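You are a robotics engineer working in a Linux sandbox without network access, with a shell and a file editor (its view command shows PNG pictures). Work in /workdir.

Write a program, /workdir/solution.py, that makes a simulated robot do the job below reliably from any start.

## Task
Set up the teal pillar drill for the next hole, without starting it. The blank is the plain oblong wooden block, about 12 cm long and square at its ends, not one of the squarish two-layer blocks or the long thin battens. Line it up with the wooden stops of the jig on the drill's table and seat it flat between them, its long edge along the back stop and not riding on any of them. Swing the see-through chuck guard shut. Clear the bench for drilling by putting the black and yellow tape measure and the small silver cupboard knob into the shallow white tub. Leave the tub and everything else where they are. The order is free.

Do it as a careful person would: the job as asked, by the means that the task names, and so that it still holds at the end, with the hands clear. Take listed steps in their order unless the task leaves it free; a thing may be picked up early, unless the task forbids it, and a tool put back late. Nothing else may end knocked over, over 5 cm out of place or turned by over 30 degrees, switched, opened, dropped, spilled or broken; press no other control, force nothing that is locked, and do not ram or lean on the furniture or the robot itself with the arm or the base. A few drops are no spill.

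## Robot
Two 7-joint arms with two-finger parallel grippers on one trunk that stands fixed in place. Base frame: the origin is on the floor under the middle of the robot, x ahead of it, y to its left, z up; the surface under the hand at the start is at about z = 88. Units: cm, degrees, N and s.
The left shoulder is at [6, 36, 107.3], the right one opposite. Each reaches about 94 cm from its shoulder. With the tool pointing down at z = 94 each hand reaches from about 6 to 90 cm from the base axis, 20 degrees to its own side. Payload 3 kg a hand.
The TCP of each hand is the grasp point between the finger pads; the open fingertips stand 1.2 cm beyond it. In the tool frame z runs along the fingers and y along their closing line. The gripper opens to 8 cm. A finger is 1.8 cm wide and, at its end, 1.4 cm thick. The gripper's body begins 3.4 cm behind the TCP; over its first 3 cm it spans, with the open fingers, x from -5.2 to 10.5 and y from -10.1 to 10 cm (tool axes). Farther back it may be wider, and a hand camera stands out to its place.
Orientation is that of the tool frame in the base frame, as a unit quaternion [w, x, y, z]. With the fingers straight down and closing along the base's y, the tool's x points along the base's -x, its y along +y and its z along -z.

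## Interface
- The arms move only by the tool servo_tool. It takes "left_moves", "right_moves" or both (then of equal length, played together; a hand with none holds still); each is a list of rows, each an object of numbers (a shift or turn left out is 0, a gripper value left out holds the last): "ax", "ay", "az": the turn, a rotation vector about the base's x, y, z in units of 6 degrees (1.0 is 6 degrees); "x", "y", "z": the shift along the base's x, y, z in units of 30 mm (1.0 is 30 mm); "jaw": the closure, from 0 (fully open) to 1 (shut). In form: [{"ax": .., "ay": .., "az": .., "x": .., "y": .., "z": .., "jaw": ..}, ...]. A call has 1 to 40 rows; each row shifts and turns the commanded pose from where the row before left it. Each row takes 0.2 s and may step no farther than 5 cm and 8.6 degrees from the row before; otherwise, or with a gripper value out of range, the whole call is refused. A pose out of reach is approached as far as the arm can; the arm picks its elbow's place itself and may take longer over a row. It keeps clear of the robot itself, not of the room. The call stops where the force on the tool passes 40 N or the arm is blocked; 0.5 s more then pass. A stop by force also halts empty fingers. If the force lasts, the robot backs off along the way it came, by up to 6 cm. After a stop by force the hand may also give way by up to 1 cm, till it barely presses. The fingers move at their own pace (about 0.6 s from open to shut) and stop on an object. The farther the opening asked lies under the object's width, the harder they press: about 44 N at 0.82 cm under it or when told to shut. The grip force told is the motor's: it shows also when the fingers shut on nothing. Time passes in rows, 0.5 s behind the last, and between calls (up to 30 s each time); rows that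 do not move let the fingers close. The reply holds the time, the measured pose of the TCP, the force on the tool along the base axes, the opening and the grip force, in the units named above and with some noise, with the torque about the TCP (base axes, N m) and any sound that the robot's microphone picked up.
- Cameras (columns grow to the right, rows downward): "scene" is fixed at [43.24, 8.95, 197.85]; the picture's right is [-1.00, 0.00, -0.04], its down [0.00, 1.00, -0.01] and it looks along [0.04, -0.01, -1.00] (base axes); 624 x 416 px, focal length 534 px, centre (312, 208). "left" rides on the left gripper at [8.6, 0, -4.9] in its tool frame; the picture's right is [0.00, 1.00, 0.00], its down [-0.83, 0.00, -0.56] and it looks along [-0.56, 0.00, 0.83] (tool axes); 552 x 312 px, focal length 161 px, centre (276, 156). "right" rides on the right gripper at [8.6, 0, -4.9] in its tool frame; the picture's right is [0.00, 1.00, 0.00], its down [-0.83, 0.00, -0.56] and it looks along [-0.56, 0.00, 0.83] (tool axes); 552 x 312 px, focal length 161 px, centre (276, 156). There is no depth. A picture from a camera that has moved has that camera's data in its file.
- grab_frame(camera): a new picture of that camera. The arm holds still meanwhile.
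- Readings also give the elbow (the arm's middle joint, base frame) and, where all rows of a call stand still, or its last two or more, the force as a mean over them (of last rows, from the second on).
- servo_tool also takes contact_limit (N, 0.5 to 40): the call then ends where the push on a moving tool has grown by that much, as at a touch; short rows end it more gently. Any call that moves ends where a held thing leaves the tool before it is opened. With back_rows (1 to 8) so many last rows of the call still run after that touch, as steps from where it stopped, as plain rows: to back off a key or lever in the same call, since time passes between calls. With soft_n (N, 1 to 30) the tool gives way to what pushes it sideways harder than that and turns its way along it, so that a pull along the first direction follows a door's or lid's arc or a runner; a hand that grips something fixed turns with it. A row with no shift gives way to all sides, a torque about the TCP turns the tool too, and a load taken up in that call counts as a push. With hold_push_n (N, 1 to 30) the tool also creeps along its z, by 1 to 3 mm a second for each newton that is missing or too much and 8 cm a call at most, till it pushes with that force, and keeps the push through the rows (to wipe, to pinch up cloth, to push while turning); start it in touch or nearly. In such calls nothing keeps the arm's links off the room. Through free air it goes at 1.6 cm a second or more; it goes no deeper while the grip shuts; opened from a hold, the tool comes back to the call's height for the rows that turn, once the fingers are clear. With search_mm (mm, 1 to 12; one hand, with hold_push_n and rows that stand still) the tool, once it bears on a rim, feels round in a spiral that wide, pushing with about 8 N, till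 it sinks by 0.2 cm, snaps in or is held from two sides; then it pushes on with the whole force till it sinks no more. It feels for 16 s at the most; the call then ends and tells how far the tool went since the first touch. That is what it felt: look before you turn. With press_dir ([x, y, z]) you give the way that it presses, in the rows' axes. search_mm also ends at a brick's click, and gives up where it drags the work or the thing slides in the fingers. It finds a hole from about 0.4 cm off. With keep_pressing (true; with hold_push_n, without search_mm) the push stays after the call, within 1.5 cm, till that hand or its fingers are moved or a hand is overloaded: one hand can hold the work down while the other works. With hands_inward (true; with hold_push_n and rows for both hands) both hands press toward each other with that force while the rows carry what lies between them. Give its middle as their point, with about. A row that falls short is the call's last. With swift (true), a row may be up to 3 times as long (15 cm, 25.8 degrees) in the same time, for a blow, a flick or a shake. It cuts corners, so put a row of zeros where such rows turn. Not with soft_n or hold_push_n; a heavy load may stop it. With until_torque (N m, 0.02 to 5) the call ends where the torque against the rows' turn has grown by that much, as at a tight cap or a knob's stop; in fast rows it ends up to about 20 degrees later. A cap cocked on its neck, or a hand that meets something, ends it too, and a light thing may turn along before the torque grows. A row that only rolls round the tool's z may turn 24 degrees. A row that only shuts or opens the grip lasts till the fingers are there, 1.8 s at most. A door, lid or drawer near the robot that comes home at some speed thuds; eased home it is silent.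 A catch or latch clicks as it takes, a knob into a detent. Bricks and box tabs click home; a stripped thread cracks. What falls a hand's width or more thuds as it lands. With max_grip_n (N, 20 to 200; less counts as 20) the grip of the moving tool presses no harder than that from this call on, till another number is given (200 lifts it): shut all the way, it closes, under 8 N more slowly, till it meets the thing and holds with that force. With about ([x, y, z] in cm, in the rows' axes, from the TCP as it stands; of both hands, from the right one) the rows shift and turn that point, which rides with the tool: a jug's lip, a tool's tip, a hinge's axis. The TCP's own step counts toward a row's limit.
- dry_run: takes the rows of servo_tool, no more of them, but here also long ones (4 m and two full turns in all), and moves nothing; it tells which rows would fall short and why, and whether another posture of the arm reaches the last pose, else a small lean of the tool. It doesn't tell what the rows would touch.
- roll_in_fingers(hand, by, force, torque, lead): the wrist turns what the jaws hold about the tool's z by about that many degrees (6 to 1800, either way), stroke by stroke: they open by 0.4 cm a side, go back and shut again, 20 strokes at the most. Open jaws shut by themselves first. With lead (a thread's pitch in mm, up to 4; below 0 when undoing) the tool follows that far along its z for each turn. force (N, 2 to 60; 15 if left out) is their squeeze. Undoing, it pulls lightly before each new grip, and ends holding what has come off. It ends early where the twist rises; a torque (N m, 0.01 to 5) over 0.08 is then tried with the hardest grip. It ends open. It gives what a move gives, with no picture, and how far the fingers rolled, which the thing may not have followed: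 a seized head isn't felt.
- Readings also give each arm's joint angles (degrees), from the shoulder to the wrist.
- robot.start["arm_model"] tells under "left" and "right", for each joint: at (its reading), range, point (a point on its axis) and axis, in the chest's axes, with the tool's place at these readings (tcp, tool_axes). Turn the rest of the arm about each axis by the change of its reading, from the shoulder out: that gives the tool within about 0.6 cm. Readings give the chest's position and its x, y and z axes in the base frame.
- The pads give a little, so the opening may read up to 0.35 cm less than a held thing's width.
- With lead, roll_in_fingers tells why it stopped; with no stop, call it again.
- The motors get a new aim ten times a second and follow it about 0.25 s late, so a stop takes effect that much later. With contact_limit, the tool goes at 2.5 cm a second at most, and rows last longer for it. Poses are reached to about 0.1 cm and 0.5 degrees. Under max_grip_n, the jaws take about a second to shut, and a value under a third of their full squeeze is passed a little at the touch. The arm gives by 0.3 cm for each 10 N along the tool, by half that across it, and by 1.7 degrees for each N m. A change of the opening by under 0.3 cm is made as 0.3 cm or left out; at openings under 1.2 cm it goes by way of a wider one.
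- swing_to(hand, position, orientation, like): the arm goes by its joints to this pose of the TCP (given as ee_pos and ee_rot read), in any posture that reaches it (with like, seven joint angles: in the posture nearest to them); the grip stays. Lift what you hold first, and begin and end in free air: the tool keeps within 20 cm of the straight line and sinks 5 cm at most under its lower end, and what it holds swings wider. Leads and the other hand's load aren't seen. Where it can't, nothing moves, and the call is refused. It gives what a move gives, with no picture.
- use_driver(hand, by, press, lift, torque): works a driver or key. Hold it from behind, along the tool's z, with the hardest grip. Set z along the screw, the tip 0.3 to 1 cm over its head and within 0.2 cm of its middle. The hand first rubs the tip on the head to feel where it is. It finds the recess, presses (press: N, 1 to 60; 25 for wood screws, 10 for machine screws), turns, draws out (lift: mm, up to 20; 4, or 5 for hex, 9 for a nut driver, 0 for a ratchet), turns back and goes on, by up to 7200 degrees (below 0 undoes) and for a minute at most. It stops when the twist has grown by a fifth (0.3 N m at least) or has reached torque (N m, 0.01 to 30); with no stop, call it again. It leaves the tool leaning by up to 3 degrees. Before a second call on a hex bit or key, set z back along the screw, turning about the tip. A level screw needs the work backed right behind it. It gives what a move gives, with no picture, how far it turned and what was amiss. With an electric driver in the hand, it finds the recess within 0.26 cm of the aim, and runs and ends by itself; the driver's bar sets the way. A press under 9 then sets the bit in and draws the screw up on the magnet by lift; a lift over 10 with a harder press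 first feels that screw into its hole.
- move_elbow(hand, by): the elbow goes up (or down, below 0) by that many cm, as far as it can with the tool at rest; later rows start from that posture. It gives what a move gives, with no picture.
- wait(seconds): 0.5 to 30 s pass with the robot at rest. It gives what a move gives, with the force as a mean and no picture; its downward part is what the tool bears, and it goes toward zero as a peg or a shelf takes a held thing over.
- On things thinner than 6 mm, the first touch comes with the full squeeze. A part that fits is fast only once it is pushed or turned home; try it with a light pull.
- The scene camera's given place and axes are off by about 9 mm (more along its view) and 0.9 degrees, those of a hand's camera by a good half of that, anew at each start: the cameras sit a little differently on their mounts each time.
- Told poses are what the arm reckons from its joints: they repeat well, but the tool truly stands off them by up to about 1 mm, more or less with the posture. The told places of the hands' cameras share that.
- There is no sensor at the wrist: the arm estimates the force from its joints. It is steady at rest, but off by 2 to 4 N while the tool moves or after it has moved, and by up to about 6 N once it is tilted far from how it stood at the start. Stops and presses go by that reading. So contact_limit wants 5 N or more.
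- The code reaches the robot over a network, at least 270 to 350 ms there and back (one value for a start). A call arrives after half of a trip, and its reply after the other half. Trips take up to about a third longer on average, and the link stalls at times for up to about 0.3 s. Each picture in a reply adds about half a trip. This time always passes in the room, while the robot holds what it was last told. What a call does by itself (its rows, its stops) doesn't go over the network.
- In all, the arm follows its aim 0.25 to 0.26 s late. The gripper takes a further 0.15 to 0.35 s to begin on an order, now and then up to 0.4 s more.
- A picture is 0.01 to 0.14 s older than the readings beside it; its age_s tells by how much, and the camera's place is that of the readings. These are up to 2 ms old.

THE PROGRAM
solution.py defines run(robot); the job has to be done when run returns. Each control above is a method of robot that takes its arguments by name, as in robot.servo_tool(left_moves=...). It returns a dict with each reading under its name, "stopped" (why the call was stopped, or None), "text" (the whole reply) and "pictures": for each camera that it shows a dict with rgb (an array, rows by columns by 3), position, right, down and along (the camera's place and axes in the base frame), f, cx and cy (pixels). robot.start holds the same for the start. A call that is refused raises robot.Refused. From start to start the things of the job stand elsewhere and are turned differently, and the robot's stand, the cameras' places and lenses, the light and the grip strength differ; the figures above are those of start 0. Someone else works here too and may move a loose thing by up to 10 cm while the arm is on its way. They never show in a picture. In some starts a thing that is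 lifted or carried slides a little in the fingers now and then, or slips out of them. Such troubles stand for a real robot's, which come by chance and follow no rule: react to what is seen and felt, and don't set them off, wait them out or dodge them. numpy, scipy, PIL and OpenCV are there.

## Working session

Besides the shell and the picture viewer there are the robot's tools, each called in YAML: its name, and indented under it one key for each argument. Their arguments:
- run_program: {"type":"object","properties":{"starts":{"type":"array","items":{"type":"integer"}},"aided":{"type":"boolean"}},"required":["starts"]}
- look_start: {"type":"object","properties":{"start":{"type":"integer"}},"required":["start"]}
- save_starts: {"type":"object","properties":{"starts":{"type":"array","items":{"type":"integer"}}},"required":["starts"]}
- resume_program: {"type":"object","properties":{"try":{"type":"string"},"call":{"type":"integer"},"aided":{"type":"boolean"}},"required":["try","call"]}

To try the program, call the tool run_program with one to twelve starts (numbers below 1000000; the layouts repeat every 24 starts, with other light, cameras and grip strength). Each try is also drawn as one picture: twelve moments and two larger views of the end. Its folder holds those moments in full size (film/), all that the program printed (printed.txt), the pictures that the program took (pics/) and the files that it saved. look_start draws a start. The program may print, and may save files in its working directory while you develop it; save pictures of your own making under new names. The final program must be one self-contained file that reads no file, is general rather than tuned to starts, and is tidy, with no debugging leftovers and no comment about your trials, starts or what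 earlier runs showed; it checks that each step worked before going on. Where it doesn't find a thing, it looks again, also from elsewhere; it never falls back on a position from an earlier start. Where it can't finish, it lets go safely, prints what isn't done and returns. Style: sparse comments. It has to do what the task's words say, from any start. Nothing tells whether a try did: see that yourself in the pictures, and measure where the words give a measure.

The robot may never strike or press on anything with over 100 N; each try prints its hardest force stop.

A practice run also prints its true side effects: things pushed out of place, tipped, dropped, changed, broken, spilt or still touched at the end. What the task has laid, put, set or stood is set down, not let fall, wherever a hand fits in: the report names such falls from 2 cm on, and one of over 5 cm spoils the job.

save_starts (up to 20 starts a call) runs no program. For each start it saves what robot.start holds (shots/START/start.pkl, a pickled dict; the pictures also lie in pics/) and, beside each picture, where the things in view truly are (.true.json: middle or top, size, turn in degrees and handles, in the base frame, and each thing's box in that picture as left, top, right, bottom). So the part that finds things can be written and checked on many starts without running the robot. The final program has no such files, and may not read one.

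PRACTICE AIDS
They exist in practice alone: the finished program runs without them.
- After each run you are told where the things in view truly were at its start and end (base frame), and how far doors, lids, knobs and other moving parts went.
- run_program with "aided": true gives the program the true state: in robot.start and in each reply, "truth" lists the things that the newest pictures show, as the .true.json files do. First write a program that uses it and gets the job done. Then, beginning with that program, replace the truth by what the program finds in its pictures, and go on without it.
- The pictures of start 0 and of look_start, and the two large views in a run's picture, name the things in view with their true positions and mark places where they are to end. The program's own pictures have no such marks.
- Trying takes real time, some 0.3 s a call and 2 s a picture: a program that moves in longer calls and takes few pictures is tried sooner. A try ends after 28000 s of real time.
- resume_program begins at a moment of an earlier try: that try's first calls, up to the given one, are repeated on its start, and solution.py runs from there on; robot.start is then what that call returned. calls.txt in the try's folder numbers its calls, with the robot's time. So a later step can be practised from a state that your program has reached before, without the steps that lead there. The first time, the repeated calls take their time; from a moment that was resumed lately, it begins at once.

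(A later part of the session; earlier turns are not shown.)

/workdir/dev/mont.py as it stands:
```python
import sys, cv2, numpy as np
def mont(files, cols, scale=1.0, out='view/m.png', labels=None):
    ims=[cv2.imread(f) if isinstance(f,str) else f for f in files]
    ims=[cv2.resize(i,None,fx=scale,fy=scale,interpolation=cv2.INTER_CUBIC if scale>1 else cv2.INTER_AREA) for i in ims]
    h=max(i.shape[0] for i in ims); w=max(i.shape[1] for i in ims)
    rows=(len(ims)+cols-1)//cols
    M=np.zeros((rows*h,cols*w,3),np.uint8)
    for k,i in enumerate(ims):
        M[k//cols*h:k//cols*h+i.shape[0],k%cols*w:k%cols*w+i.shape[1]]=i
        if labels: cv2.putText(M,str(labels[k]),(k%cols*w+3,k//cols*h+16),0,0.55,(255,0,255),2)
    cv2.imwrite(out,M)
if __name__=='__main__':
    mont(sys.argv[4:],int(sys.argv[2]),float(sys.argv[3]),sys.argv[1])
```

View /workdir/view/a.png

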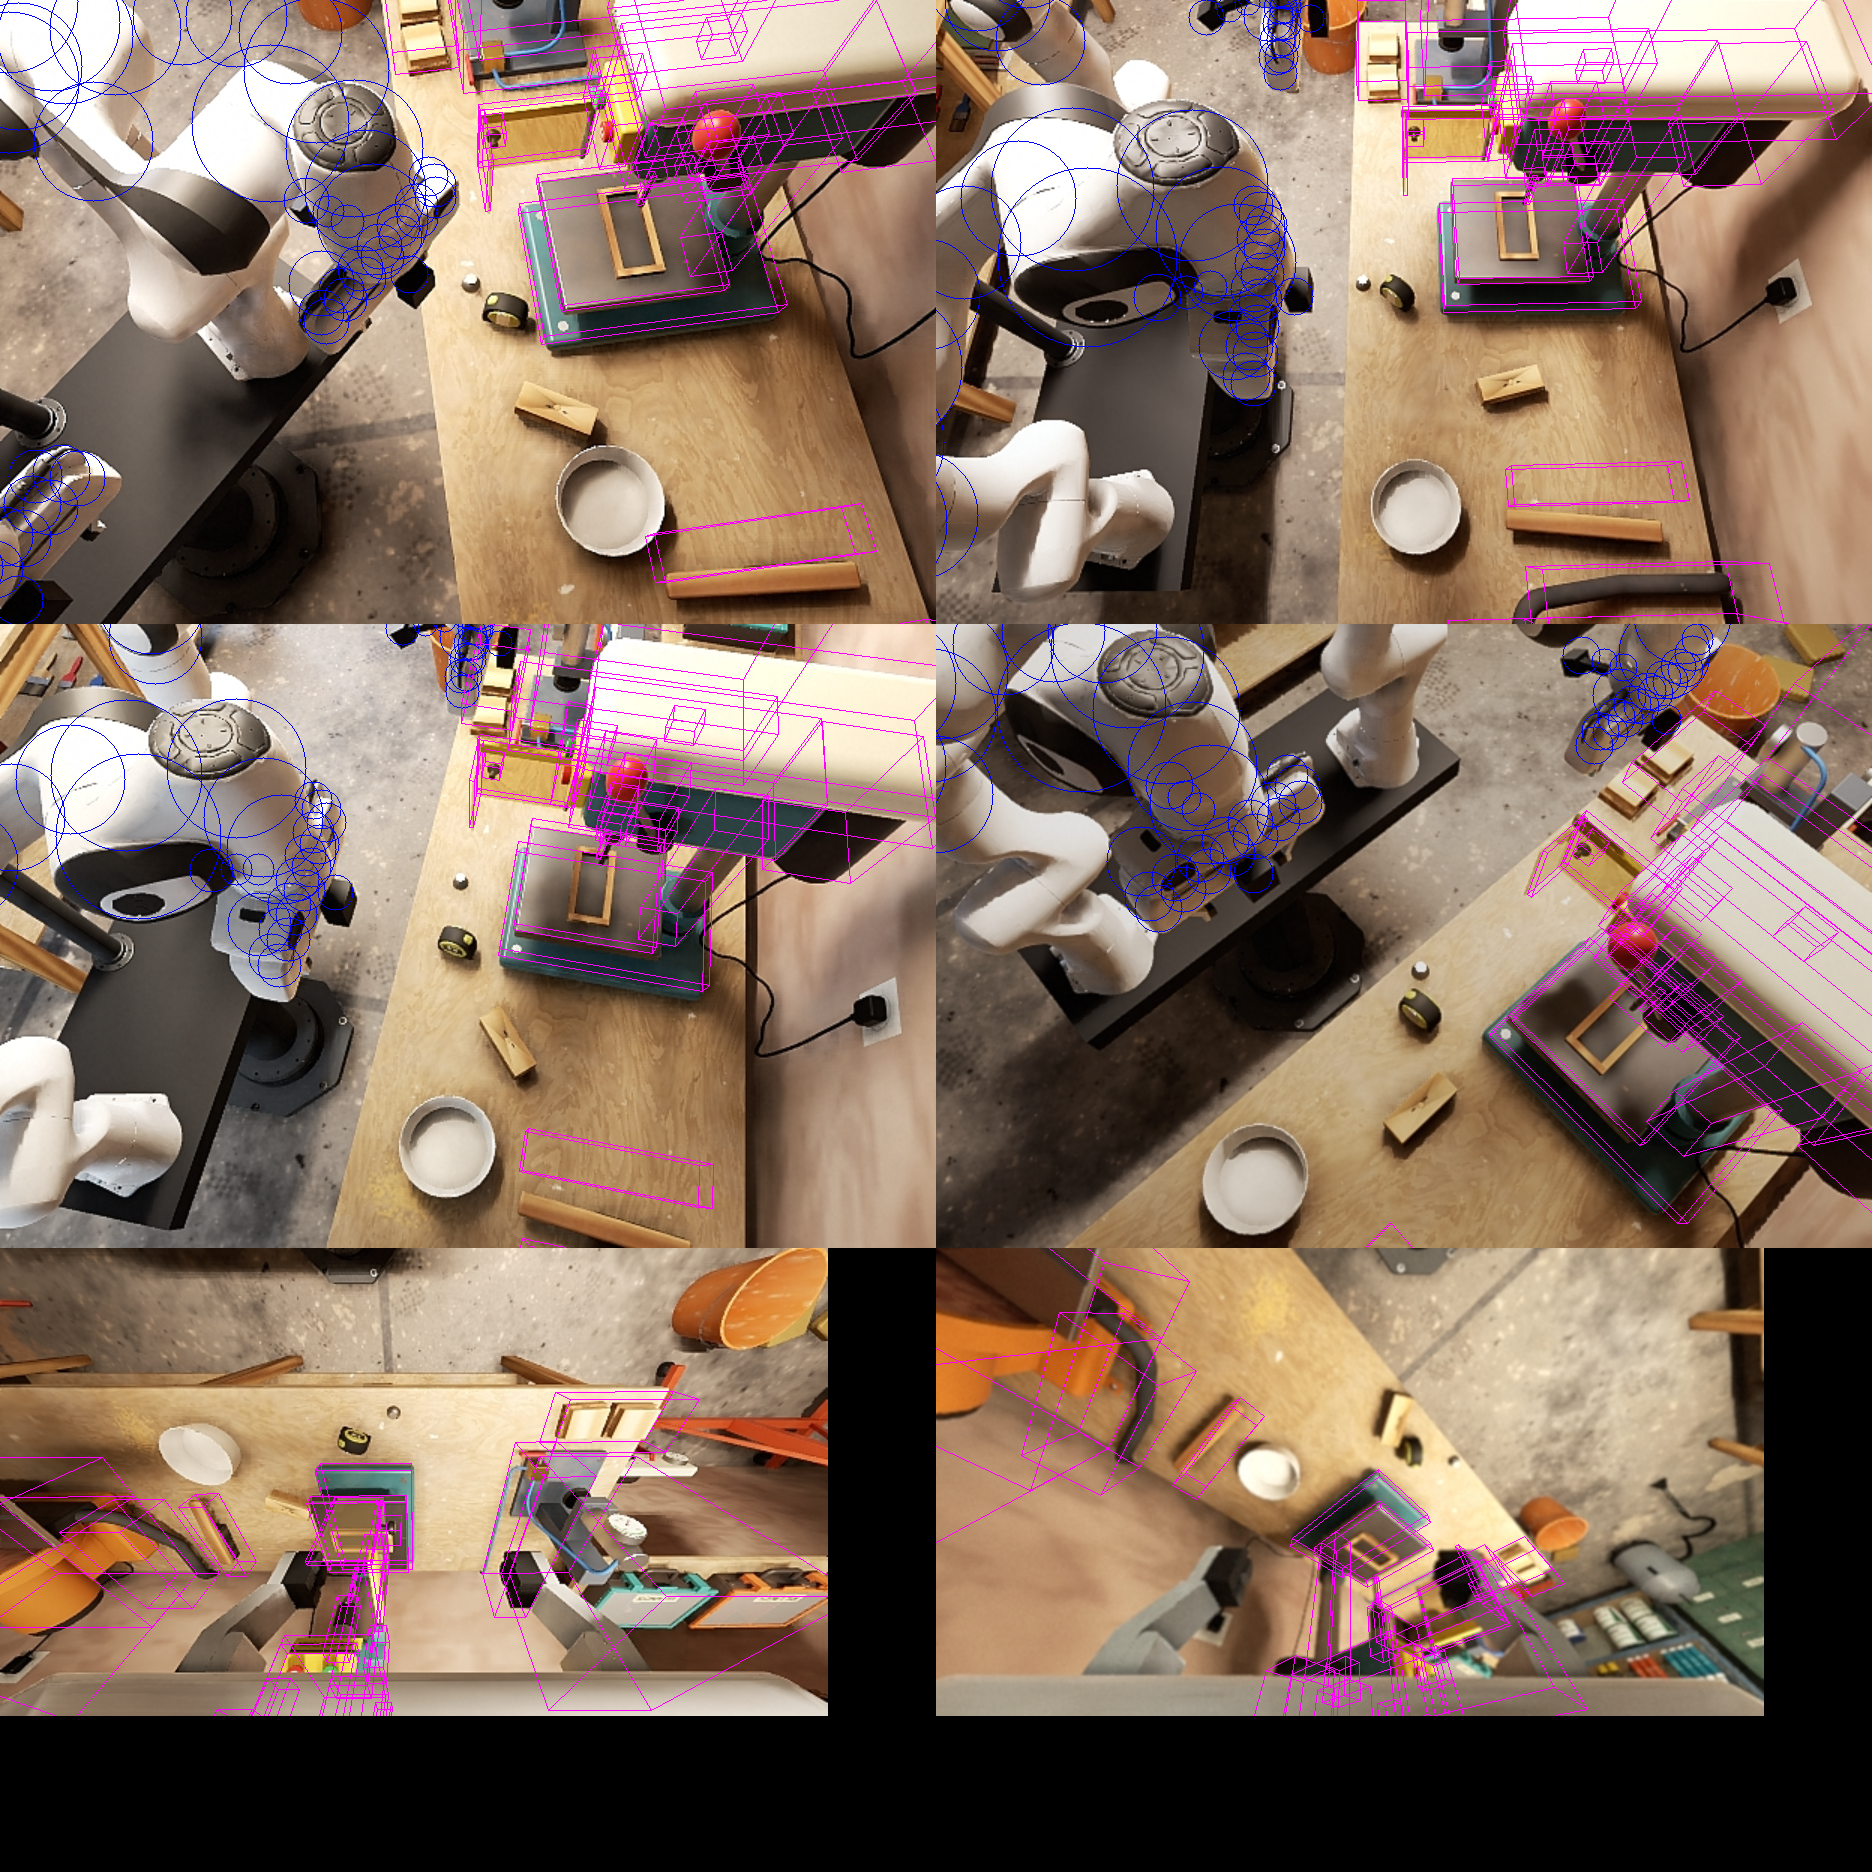

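```bash
cd /workdir; ls; ls src dev runs; cat src/1_model.py
```

```text
dev
pics
runs
shots
solution.py
src
start0
view
dev:
ba.py
common.py
explore1.py
explore2.py
explore3.py
kin.py
lib.py
mont.py
mount0.npy
overlay.py
tri.py

runs:
003_start0
004_start0
005_start0

src:
1_model.py
2_arm.py
"""Set up the pillar drill: seat the blank, shut the guard, put tape and knob into the tub.

Poses are 4x4 matrices in the base frame, in cm and degrees. The drill's frame has its origin
on the floor under the middle of the jig, x towards the column and y to the left.
"""
from dataclasses import dataclass, replace
from itertools import islice, product

import cv2
import numpy as np
from numpy.linalg import inv, norm
from scipy.ndimage import map_coordinates
from scipy.sparse.csgraph import dijkstra
from scipy.spatial.transform import Rotation

BENCH, BENCH_EDGE = 88.0, -33.0
TABLE, STOP_TOP, STOP_WIDTH = 102.0, 103.1, 1.2
POCKET = (2.4, 6.2)
HINGE = (-7.3, 7.5)
TUB_FLOOR, TUB_INSIDE = 88.7, 6.4
SIZES = {"blank": (12.0, 4.4, 4.4), "tape": (7.0, 3.2, 6.7), "knob": (3.4, 3.4, 2.7), "tub": (15.4, 15.4, 5.6)}


class Setback(Exception):
    """A step did not work out; the job goes on from a fresh look."""


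# ---------------------------------------------------------------- poses

def shift(x=0.0, y=0.0, z=0.0):
    pose = np.eye(4)
    pose[:3, 3] = x, y, z
    return pose


def turn(x=0.0, y=0.0, z=0.0):
    pose = np.eye(4)
    pose[:3, :3] = Rotation.from_rotvec([x, y, z], degrees=True).as_matrix()
    return pose


def aim(azimuth, tilt, spin=0):
    """Tool leaning from straight down towards an azimuth; with no spin its camera is on top."""
    return turn(z=azimuth) @ turn(y=-tilt) @ turn(x=180) @ turn(z=spin)


def apply(pose, points):
    return np.asarray(points, float) @ np.swapaxes(pose[..., :3, :3], -1, -2) + pose[..., None, :3, 3]


def heading(pose):
    return np.degrees(np.arctan2(pose[1, 0], pose[0, 0]))


def difference(a, b):
    """Shift and rotation vector, along the base axes, that take pose a to pose b."""
    return b[:3, 3] - a[:3, 3], Rotation.from_matrix(b[:3, :3] @ a[:3, :3].T).as_rotvec(degrees=True)


def subdivide(paths, steps):
    """Straight legs through the key poses of each path, with so many poses to a leg."""
    paths = np.asarray(paths)
    a, b = paths[:, :-1].reshape(-1, 4, 4), paths[:, 1:].reshape(-1, 4, 4)
    spin = Rotation.from_matrix(b[:, :3, :3] @ a[:, :3, :3].transpose(0, 2, 1)).as_rotvec()
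    dense = np.zeros((len(a), steps, 4, 4))
    for i, part in enumerate(np.arange(1, steps + 1) / steps):
        dense[:, i] = a + part * (b - a)
        dense[:, i, :3, :3] = Rotation.from_rotvec(part * spin).as_matrix() @ a[:, :3, :3]
    return np.concatenate([paths[:, :1], dense.reshape(len(paths), -1, 4, 4)], axis=1)


# ---------------------------------------------------------------- solids

def prism(frame, x0, x1, y0, y1, z0, z1, rounding=0.0, wall=0.0):
    """An upright box in a level frame, with rounded sides or hollow if asked."""
    middle = apply(frame, [[(x0 + x1) / 2, (y0 + y1) / 2, (z0 + z1) / 2]])[0]
    yaw = np.radians(heading(frame))
    return [*middle, np.cos(yaw), np.sin(yaw), (x1 - x0) / 2, (y1 - y0) / 2, (z1 - z0) / 2, rounding, wall]


def clearance(points, radii, solids):
    """Least distance from the solids of each set of spheres (the last but one axis)."""
    px, py, pz = np.moveaxis(points, -1, 0).astype(np.float32)
    least = np.full(px.shape, 99, np.float32)
    for x, y, z, cos, sin, hx, hy, hz, rounding, wall in np.asarray(solids, np.float32):
        dx, dy = px - x, py - y
        a, b = abs(dx * cos + dy * sin) - (hx - rounding), abs(dy * cos - dx * sin) - (hy - rounding)
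        side = np.sqrt(np.maximum(a, 0) ** 2 + np.maximum(b, 0) ** 2) + np.minimum(np.maximum(a, b), 0) - rounding
        if wall:
            side = abs(side + wall / 2) - wall / 2
        up = abs(pz - z) - hz
        gap = np.sqrt(np.maximum(side, 0) ** 2 + np.maximum(up, 0) ** 2) + np.minimum(np.maximum(side, up), 0)
        np.minimum(least, gap, out=least)
    return (least - radii).min(axis=-1)


DRILL_BOXES = {
    "base": (-14.0, 25.5, -12.0, 12.0, BENCH, 91.7),
    "table": (-12.0, 12.7, -11.0, 11.0, 99.5, TABLE),
    "column": (12.7, 20.0, -3.6, 3.6, BENCH, 127.0),
    "bit": (-0.4, 0.4, -0.4, 0.4, 110.0, 117.5),
    "chuck": (-1.9, 1.9, -1.9, 1.9, 117.5, 127.0),
    "head": (-7.0, 21.0, -6.5, 6.5, 126.6, 139.0),
    "motor": (21.0, 33.0, -6.0, 6.0, 123.0, 139.0),
    "cover": (-7.8, 33.0, -9.5, 9.5, 138.0, 146.0),
    "switches": (-10.0, -7.0, -5.0, 5.0, 129.0, 137.5),
    "bracket": (-8.2, -2.5, 6.0, 8.6, 125.8, 131.0),
    "dial": (4.0, 8.0, 6.5, 9.0, 131.5, 135.5),
    "lever hub": (0.5, 5.5, -10.0, -6.5, 129.5, 134.5),
    "lever": (-3.5, 3.5, -13.0, -8.5, 134.0, 145.0),
    "lever ball": (-6.5, -1.5, -15.8, -10.8, 144.0, 150.0),
}
BENCH_BOX = (BENCH_EDGE, 33.0, -200.0, 70.0, 0.0, BENCH)
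NEIGHBOUR_BOXES = [
    (33.0, 60.0, -200.0, 200.0, 0.0, 250.0),    # wall
    (-20.0, 33.0, 38.0, 48.0, BENCH, 104.0),    # air clamp: hose and valve
    (-16.0, 33.0, 45.0, 70.0, BENCH, 126.0),    # air clamp: ram
    (-32.0, -20.0, 44.0, 70.0, BENCH, 94.0),    # layered blocks
    (-4.0, 26.0, -50.0, -43.5, BENCH, 94.0),    # brush
    (-2.0, 33.0, -75.0, -60.0, BENCH, 101.0),   # sander: hose
    (-16.0, 33.0, -120.0, -68.0, BENCH, 107.0),  # sander: table
    (-3.0, 33.0, -120.0, -68.0, BENCH, 128.0),  # sander: disc
]
GUARD_BOXES = [
    (-0.3, 0.7, -14.7, 0.6, 113.0, 126.0),      # pane
    (0.0, 7.6, -14.7, -14.0, 113.0, 125.2),     # wing
    (-3.2, 0.0, -14.0, -11.0, 116.5, 119.5),    # knob
]


def stop_boxes():
    x, y = POCKET
    far_x, far_y = x + STOP_WIDTH, y + STOP_WIDTH
    return [(*box, TABLE, STOP_TOP) for box in
            ((-far_x, -x, -far_y, far_y), (x, far_x, -far_y, far_y), (-x, x, -far_y, -y), (-x, x, y, far_y))]


def guard_frame(drill, angle):
    return drill @ shift(*HINGE) @ turn(z=-angle)


@dataclass
class Thing:
    name: str
    pose: np.ndarray
    size: tuple

    @property
    def middle(self):
        return self.pose[:3, 3]

    def corners(self):
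        return np.array(list(product((-0.5, 0.5), repeat=3))) * self.size

    def solid(self, grow=0.0):
        level = shift(*self.middle) @ turn(z=heading(self.pose))
        x, y, z = apply(inv(level) @ self.pose, self.corners()).max(axis=0) + grow
        rounding = x if self.name in ("knob", "tub") else grow
        wall = x - TUB_INSIDE if self.name == "tub" else 0.0
        return prism(level, -x, x, -y, y, -z, z, rounding, wall)

    def spheres(self):
        """Rows of x, y, z and radius that fill the thing, in its own frame."""
        radius = min(self.size) / 2
        core = product(*(np.linspace(radius - s / 2, s / 2 - radius, int(np.ceil(s / radius / 2))) for s in self.size))
        rows = [(*point, radius) for point in core]
        if self.name == "blank":
            rows += [(x, y, z, 0.3) for x in np.linspace(-5.7, 5.7, 6) for y in (-1.9, 1.9) for z in (-1.9, 1.9)]
        return np.array(rows)


def hand_spheres(opening):
    """Rows of x, y, z and radius for fingers, gripper, camera and wrist, in the tool frame."""
    rows = []
    for side in (-1, 1):
        y = side * opening / 2
        rows += [(x, y + side * out, 0.85, 0.4) for x in (-0.55, 0.55) for out in (0.4, 1.0)]
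        rows += [(0, y + side * 0.8, -0.4, 0.9), (0, y + side * 1.7, -2.3, 1.1)]
        rows += [(side * 1.35, y, -3.9, 0.5) for y in np.linspace(-9.7, 9.7, 11)]
        rows += [(-4.9, side * 1.3, z, 0.35) for z in (-4.9, -7.6)]
    rows += [(0, y, z, 2.15) for y in np.linspace(-8.2, 8.2, 7) for z in (-5.6, -8.0)]
    rows += [(-3.4, 0, -6.3, 1.8), (9.4, 0, -6.6, 2.3), (6.3, 0, -7.8, 1.6), (3.8, 0, -8.7, 1.6),
             (0, 0, -13.5, 4.9), (0, -7.0, -12.6, 2.8), (0, 7.5, -10.5, 1.9), (0, 0, -18.5, 4.9), (0, 0, -24.5, 5.0)]
    return np.array(rows)
```

```bash
cd /workdir; cat src/2_arm.py; cat dev/lib.py
```

```text
# ---------------------------------------------------------------- arms

@dataclass
class Option:
    """A straight-legged tool path that starts in free air."""
    cost: float
    keys: list
    detail: object = None
    first: np.ndarray = None
    last: np.ndarray = None


class Arm:
    STRETCH = 71.3
    LEVERS = np.array([60, 60, 40, 45, 20, 22, 12])
    LINK_RADII = np.array([7.5, 7.5, 7.5, 7.5, 7.0, 6.5, 6.0, 6.3, 6.0, 4.5, 4.5, 4.5])

    def __init__(self, side, start):
        model, chest = start["arm_model"][side], shift(*start["chest position"])
        chest[:3, :3] = np.transpose(start["chest axes"])
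        self.side = side
        self.zero = np.radians(model["at"])
        self.low, self.high = np.radians(np.array(model["range"]) + [5, -5]).T
        self.high[[3, 5]] = np.minimum(self.high[[3, 5]], np.radians([162, 150]))
        self.low[3] = np.radians(28)
        self.points = apply(chest, model["point"])
        self.axes = np.array(model["axis"]) @ chest[:3, :3].T
        self.axes /= norm(self.axes, axis=1, keepdims=True)
        self.skews = np.cross(np.eye(3), self.axes[:, None])
        self.tool = chest @ shift(*model["tcp"])
        self.tool[:3, :3] = Rotation.from_matrix(chest[:3, :3] @ np.transpose(model["tool_axes"])).as_matrix()
        self.shoulder = self.points[0]
        self.random = np.random.default_rng(0)
        self.read(start)

    def read(self, reply):
        w, x, y, z = reply[f"{self.side}_ee_rot"]
        self.pose = shift(*reply[f"{self.side}_ee_pos"])
        self.pose[:3, :3] = Rotation.from_quat([x, y, z, w]).as_matrix()
        self.joints = np.radians(reply[f"{self.side}_joint angles"])
        self.opening = reply[f"{self.side}_grip_width"]
        self.force = np.array(reply[f"{self.side}_ft_force"])

    def forward(self, joints):
        """Tool poses, and points and directions of the joint axes, for rows of joint angles."""
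        count = len(joints)
        rotation, origin = np.tile(np.eye(3), (count, 1, 1)), np.zeros((count, 3))
        points, axes = np.zeros((2, count, 7, 3))
        for i, (angle, skew) in enumerate(zip((joints - self.zero).T[..., None, None], self.skews)):
            points[:, i], axes[:, i] = rotation @ self.points[i] + origin, rotation @ self.axes[i]
            rotation = rotation @ (np.eye(3) + np.sin(angle) * skew + (1 - np.cos(angle)) * (skew @ skew))
            origin = points[:, i] - rotation @ self.points[i]
        poses = np.tile(np.eye(4), (count, 1, 1))
        poses[:, :3, :3], poses[:, :3, 3] = rotation, origin
        return poses @ self.tool, points, axes

    def inverse(self, targets, joints, rounds):
        """Damped least squares from the given joints; also tells which rows arrived."""
        for _ in range(rounds):
            poses, points, axes = self.forward(joints)
            spin = Rotation.from_matrix(targets[:, :3, :3] @ poses[:, :3, :3].transpose(0, 2, 1)).as_rotvec()
            error = np.c_[targets[:, :3, 3] - poses[:, :3, 3], 25 * spin]
            jacobian = np.concatenate([np.cross(axes, poses[:, None, :3, 3] - points), 25 * axes], axis=2)
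            damping = (0.3 + 0.4 * norm(error, axis=1))[:, None, None] ** 2 * np.eye(6)
            step = (jacobian @ np.linalg.solve(jacobian.transpose(0, 2, 1) @ jacobian + damping, error[..., None]))[..., 0]
            step /= np.maximum(1, abs(step).max(axis=1, keepdims=True) / 0.5)
            joints = np.clip(joints + step, self.low, self.high)
        return joints, norm(error, axis=1) < 0.12

    def stretch(self, poses):
        """Least distance from shoulder to wrist at which these tool poses can be had."""
        span = poses[..., :3, 3] - 20.7 * poses[..., :3, 2] - self.shoulder
        along = (span * poses[..., :3, 2]).sum(axis=-1)
        return np.hypot(along, np.sqrt((span ** 2).sum(axis=-1) - along ** 2 + 1e-9) - 8.8)

    def links(self, points, axes):
        """Sphere centres along the upper arm, the elbow and the forearm."""
        shoulder, top, elbow, wrist = points[:, [0, 2, 3, 4]].transpose(1, 0, 2)
        back = axes[:, 4] * np.sign(((elbow - wrist) * axes[:, 4]).sum(axis=1, keepdims=True))
        across = axes[:, 5]
        centres = [shoulder + 0.65 * (top - shoulder), top, elbow + 4 * axes[:, 3], elbow - 4 * axes[:, 3]]
        centres += [wrist + a * back + b * across for a, b in
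                    ((35, 0), (28, 0), (21, 2), (0, 0), (0, 6), (5, 8.5), (11, 8), (16, 6))]
        return np.stack(centres, axis=1)

    def spheres(self, joints, hand):
        poses, points, axes = self.forward(joints)
        centres = np.concatenate([apply(poses, hand[:, :3]), self.links(points, axes)], axis=1)
        return centres, np.r_[hand[:, 3], self.LINK_RADII]

    def effort(self, a, b):
        return norm((a - b) * self.LEVERS, axis=-1)

    def feasible(self, options, stages, hand, origin=None, steps=4, margin=0.25, posed=False):
        """Yield the options that the arm can follow clear of the solids, best first.

        stages is one list of solids, or one for each pose. With posed, the arm is at the first pose already.
        """
        if not options:
            return
        origin = self.joints if origin is None else origin
        paths = subdivide([option.keys for option in options], steps)
        if np.ndim(stages[0][0]) == 0:
            stages = [stages] * paths.shape[1]
        stretch = self.stretch(paths).max(axis=1)
        costs = np.array([option.cost for option in options]) + np.maximum(stretch - 66, 0) * 0.4
        alive, gaps = np.flatnonzero(stretch < self.STRETCH), np.full(len(options), 3.0)
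        for i in range(paths.shape[1])[::-1]:
            points = apply(paths[alive, i], hand[:, :3])
            gaps[alive] = np.minimum(gaps[alive], clearance(points, hand[:, 3], stages[i][1:]))
            above = clearance(points, hand[:, 3], stages[i][:1]) > 0.1
            alive = alive[above & (gaps[alive] > margin)]
        costs += 2.0 / np.maximum(gaps, 0.2)
        alive = alive[np.argsort(costs[alive])]
        for chunk in np.array_split(alive, range(12, len(alive), 12)) if len(alive) else []:
            found = self.postures(paths[chunk], stages, origin, posed)
            for k in sorted(found, key=lambda k: costs[chunk[k]] + found[k][0]):
                cost, first, last = found[k]
                yield replace(options[chunk[k]], cost=costs[chunk[k]] + cost, first=first, last=last)

    def postures(self, paths, stages, origin, posed):
        """For each path that can be followed: a cost and the joint angles at its ends."""
        seeds = origin[None]
        if not posed:
            spread = self.random.normal(size=(23, 7)) * [0.7, 0.5, 0.7, 0.4, 1.1, 0.7, 1.6]
            seeds = np.r_[seeds, origin + 0.4 * spread[:7], np.radians([10, 0, 0, 95, 0, 70, -40]) + spread[7:]]
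        owner = np.repeat(np.arange(len(paths)), len(seeds))
        joints = first = np.clip(np.tile(seeds, (len(paths), 1)), self.low, self.high)
        cost = np.zeros(len(owner))
        for i, solids in enumerate(stages):
            joints, arrived = self.inverse(paths[owner, i], joints, 6 if i or posed else 30)
            if i == 0:
                first = joints
            gap = clearance(self.links(*self.forward(joints)[1:]), self.LINK_RADII, solids)
            slack = np.delete(np.minimum(joints - self.low, self.high - joints), 3, axis=1)
            strain = (np.maximum(0.45 - slack, 0) ** 2).sum(axis=1) * 25 + np.maximum(5 - gap, 0) * 0.8
            keep = arrived & (gap > (0.3 if posed else 1.5))
            owner, joints, first, cost = owner[keep], joints[keep], first[keep], np.maximum(cost, strain)[keep]
            if not len(owner):
                return {}
        elbow_height = self.forward(first)[1][:, 3, 2] - self.shoulder[2]
        cost += self.effort(first, origin) / 40 + np.maximum(8 - elbow_height, 0) * 0.15
        return {owner[k]: (cost[k], first[k], joints[k]) for k in np.argsort(-cost)}

    def route(self, goal, solids, hand, allowed=None):
        """Joint-space corners of a clear way to the goal, by a lazily checked road map."""
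        ends = np.array([self.joints, goal])
        end_gaps = clearance(*self.spheres(ends, hand), solids)

        def clear(joints):
            near_end = self.effort(joints[:, None], ends) * 0.12 + np.minimum(end_gaps - 0.2, 2.2)
            good = clearance(*self.spheres(joints, hand), solids) > np.minimum(near_end.min(axis=1), 2.2)
            return good & allowed(self.forward(joints)[0]) if allowed else good

        def clear_between(a, b):
            line = np.linspace(a, b, int(self.effort(a, b) / 1.2) + 2)
            return clear(line[::6]).all() and clear(line).all()

        if clear_between(*ends):
            return [goal]
        for count in (60, 150, 400):
            line = ends[0] + self.random.uniform(-0.2, 1.2, (count, 1)).clip(0, 1) * (ends[1] - ends[0])
            nodes = line + self.random.normal(size=(count, 7)) * self.random.uniform(0.05, 0.7, (count, 1))
            poses = self.forward(line)[0]
            poses[:, :3, 3] += self.random.uniform(0, 1, (count, 1)) * 0.4 * (self.shoulder - poses[:, :3, 3]) * [1, 1, 0]
            poses[:, 2, 3] += self.random.uniform(0, 12, count)
            nodes = np.clip(np.r_[nodes, self.inverse(poses, line, 8)[0]], self.low, self.high)
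            nodes = np.r_[ends, nodes[clear(nodes)]]
            lengths, known = self.effort(nodes[:, None], nodes) ** 1.15 + 15, set()
            for _ in range(3 * count):
                _, before = dijkstra(lengths, indices=0, return_predecessors=True)
                if before[1] < 0:
                    break
                way = [1]
                while way[0]:
                    way.insert(0, before[way[0]])
                for a, b in zip(way, way[1:]):
                    if (a, b) not in known and not clear_between(nodes[a], nodes[b]):
                        lengths[a, b] = lengths[b, a] = 0
                        break
                    known.add((a, b))
                else:
                    return list(nodes[way[1:]])
        raise Setback(f"no clear way for the {self.side} arm")


import glob,json,pickle,sys
sys.path.insert(0,'/workdir/dev')
for f in sorted(glob.glob('/workdir/src/[0-9]*.py')): exec(compile(open(f).read(),f,'exec'))
from mont import mont
def start_of(i): return pickle.load(open(f'/workdir/shots/{i}/start.pkl','rb'))
def truth_of(i):
    T={}
    for c in ('scene','left','right'):
        for t in json.load(open(f'/workdir/shots/{i}/pics/000_{c}.true.json'))['things']: T.setdefault(t['name'],t)
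    return T
def load_pic(path):
    j=json.load(open(path+'.json')); d={k:np.array(v) for k,v in j.items()}; d['rgb']=cv2.imread(path+'.png')[...,::-1].copy(); return d
NAMES={'fixing block':'blank','tape measure':'tape','cupboard knob':'knob','shallow white tub':'tub'}
def true_drill(T): j=T['drill jig']; return shift(*j['top'][:2])@turn(z=j['yaw']+90)
```

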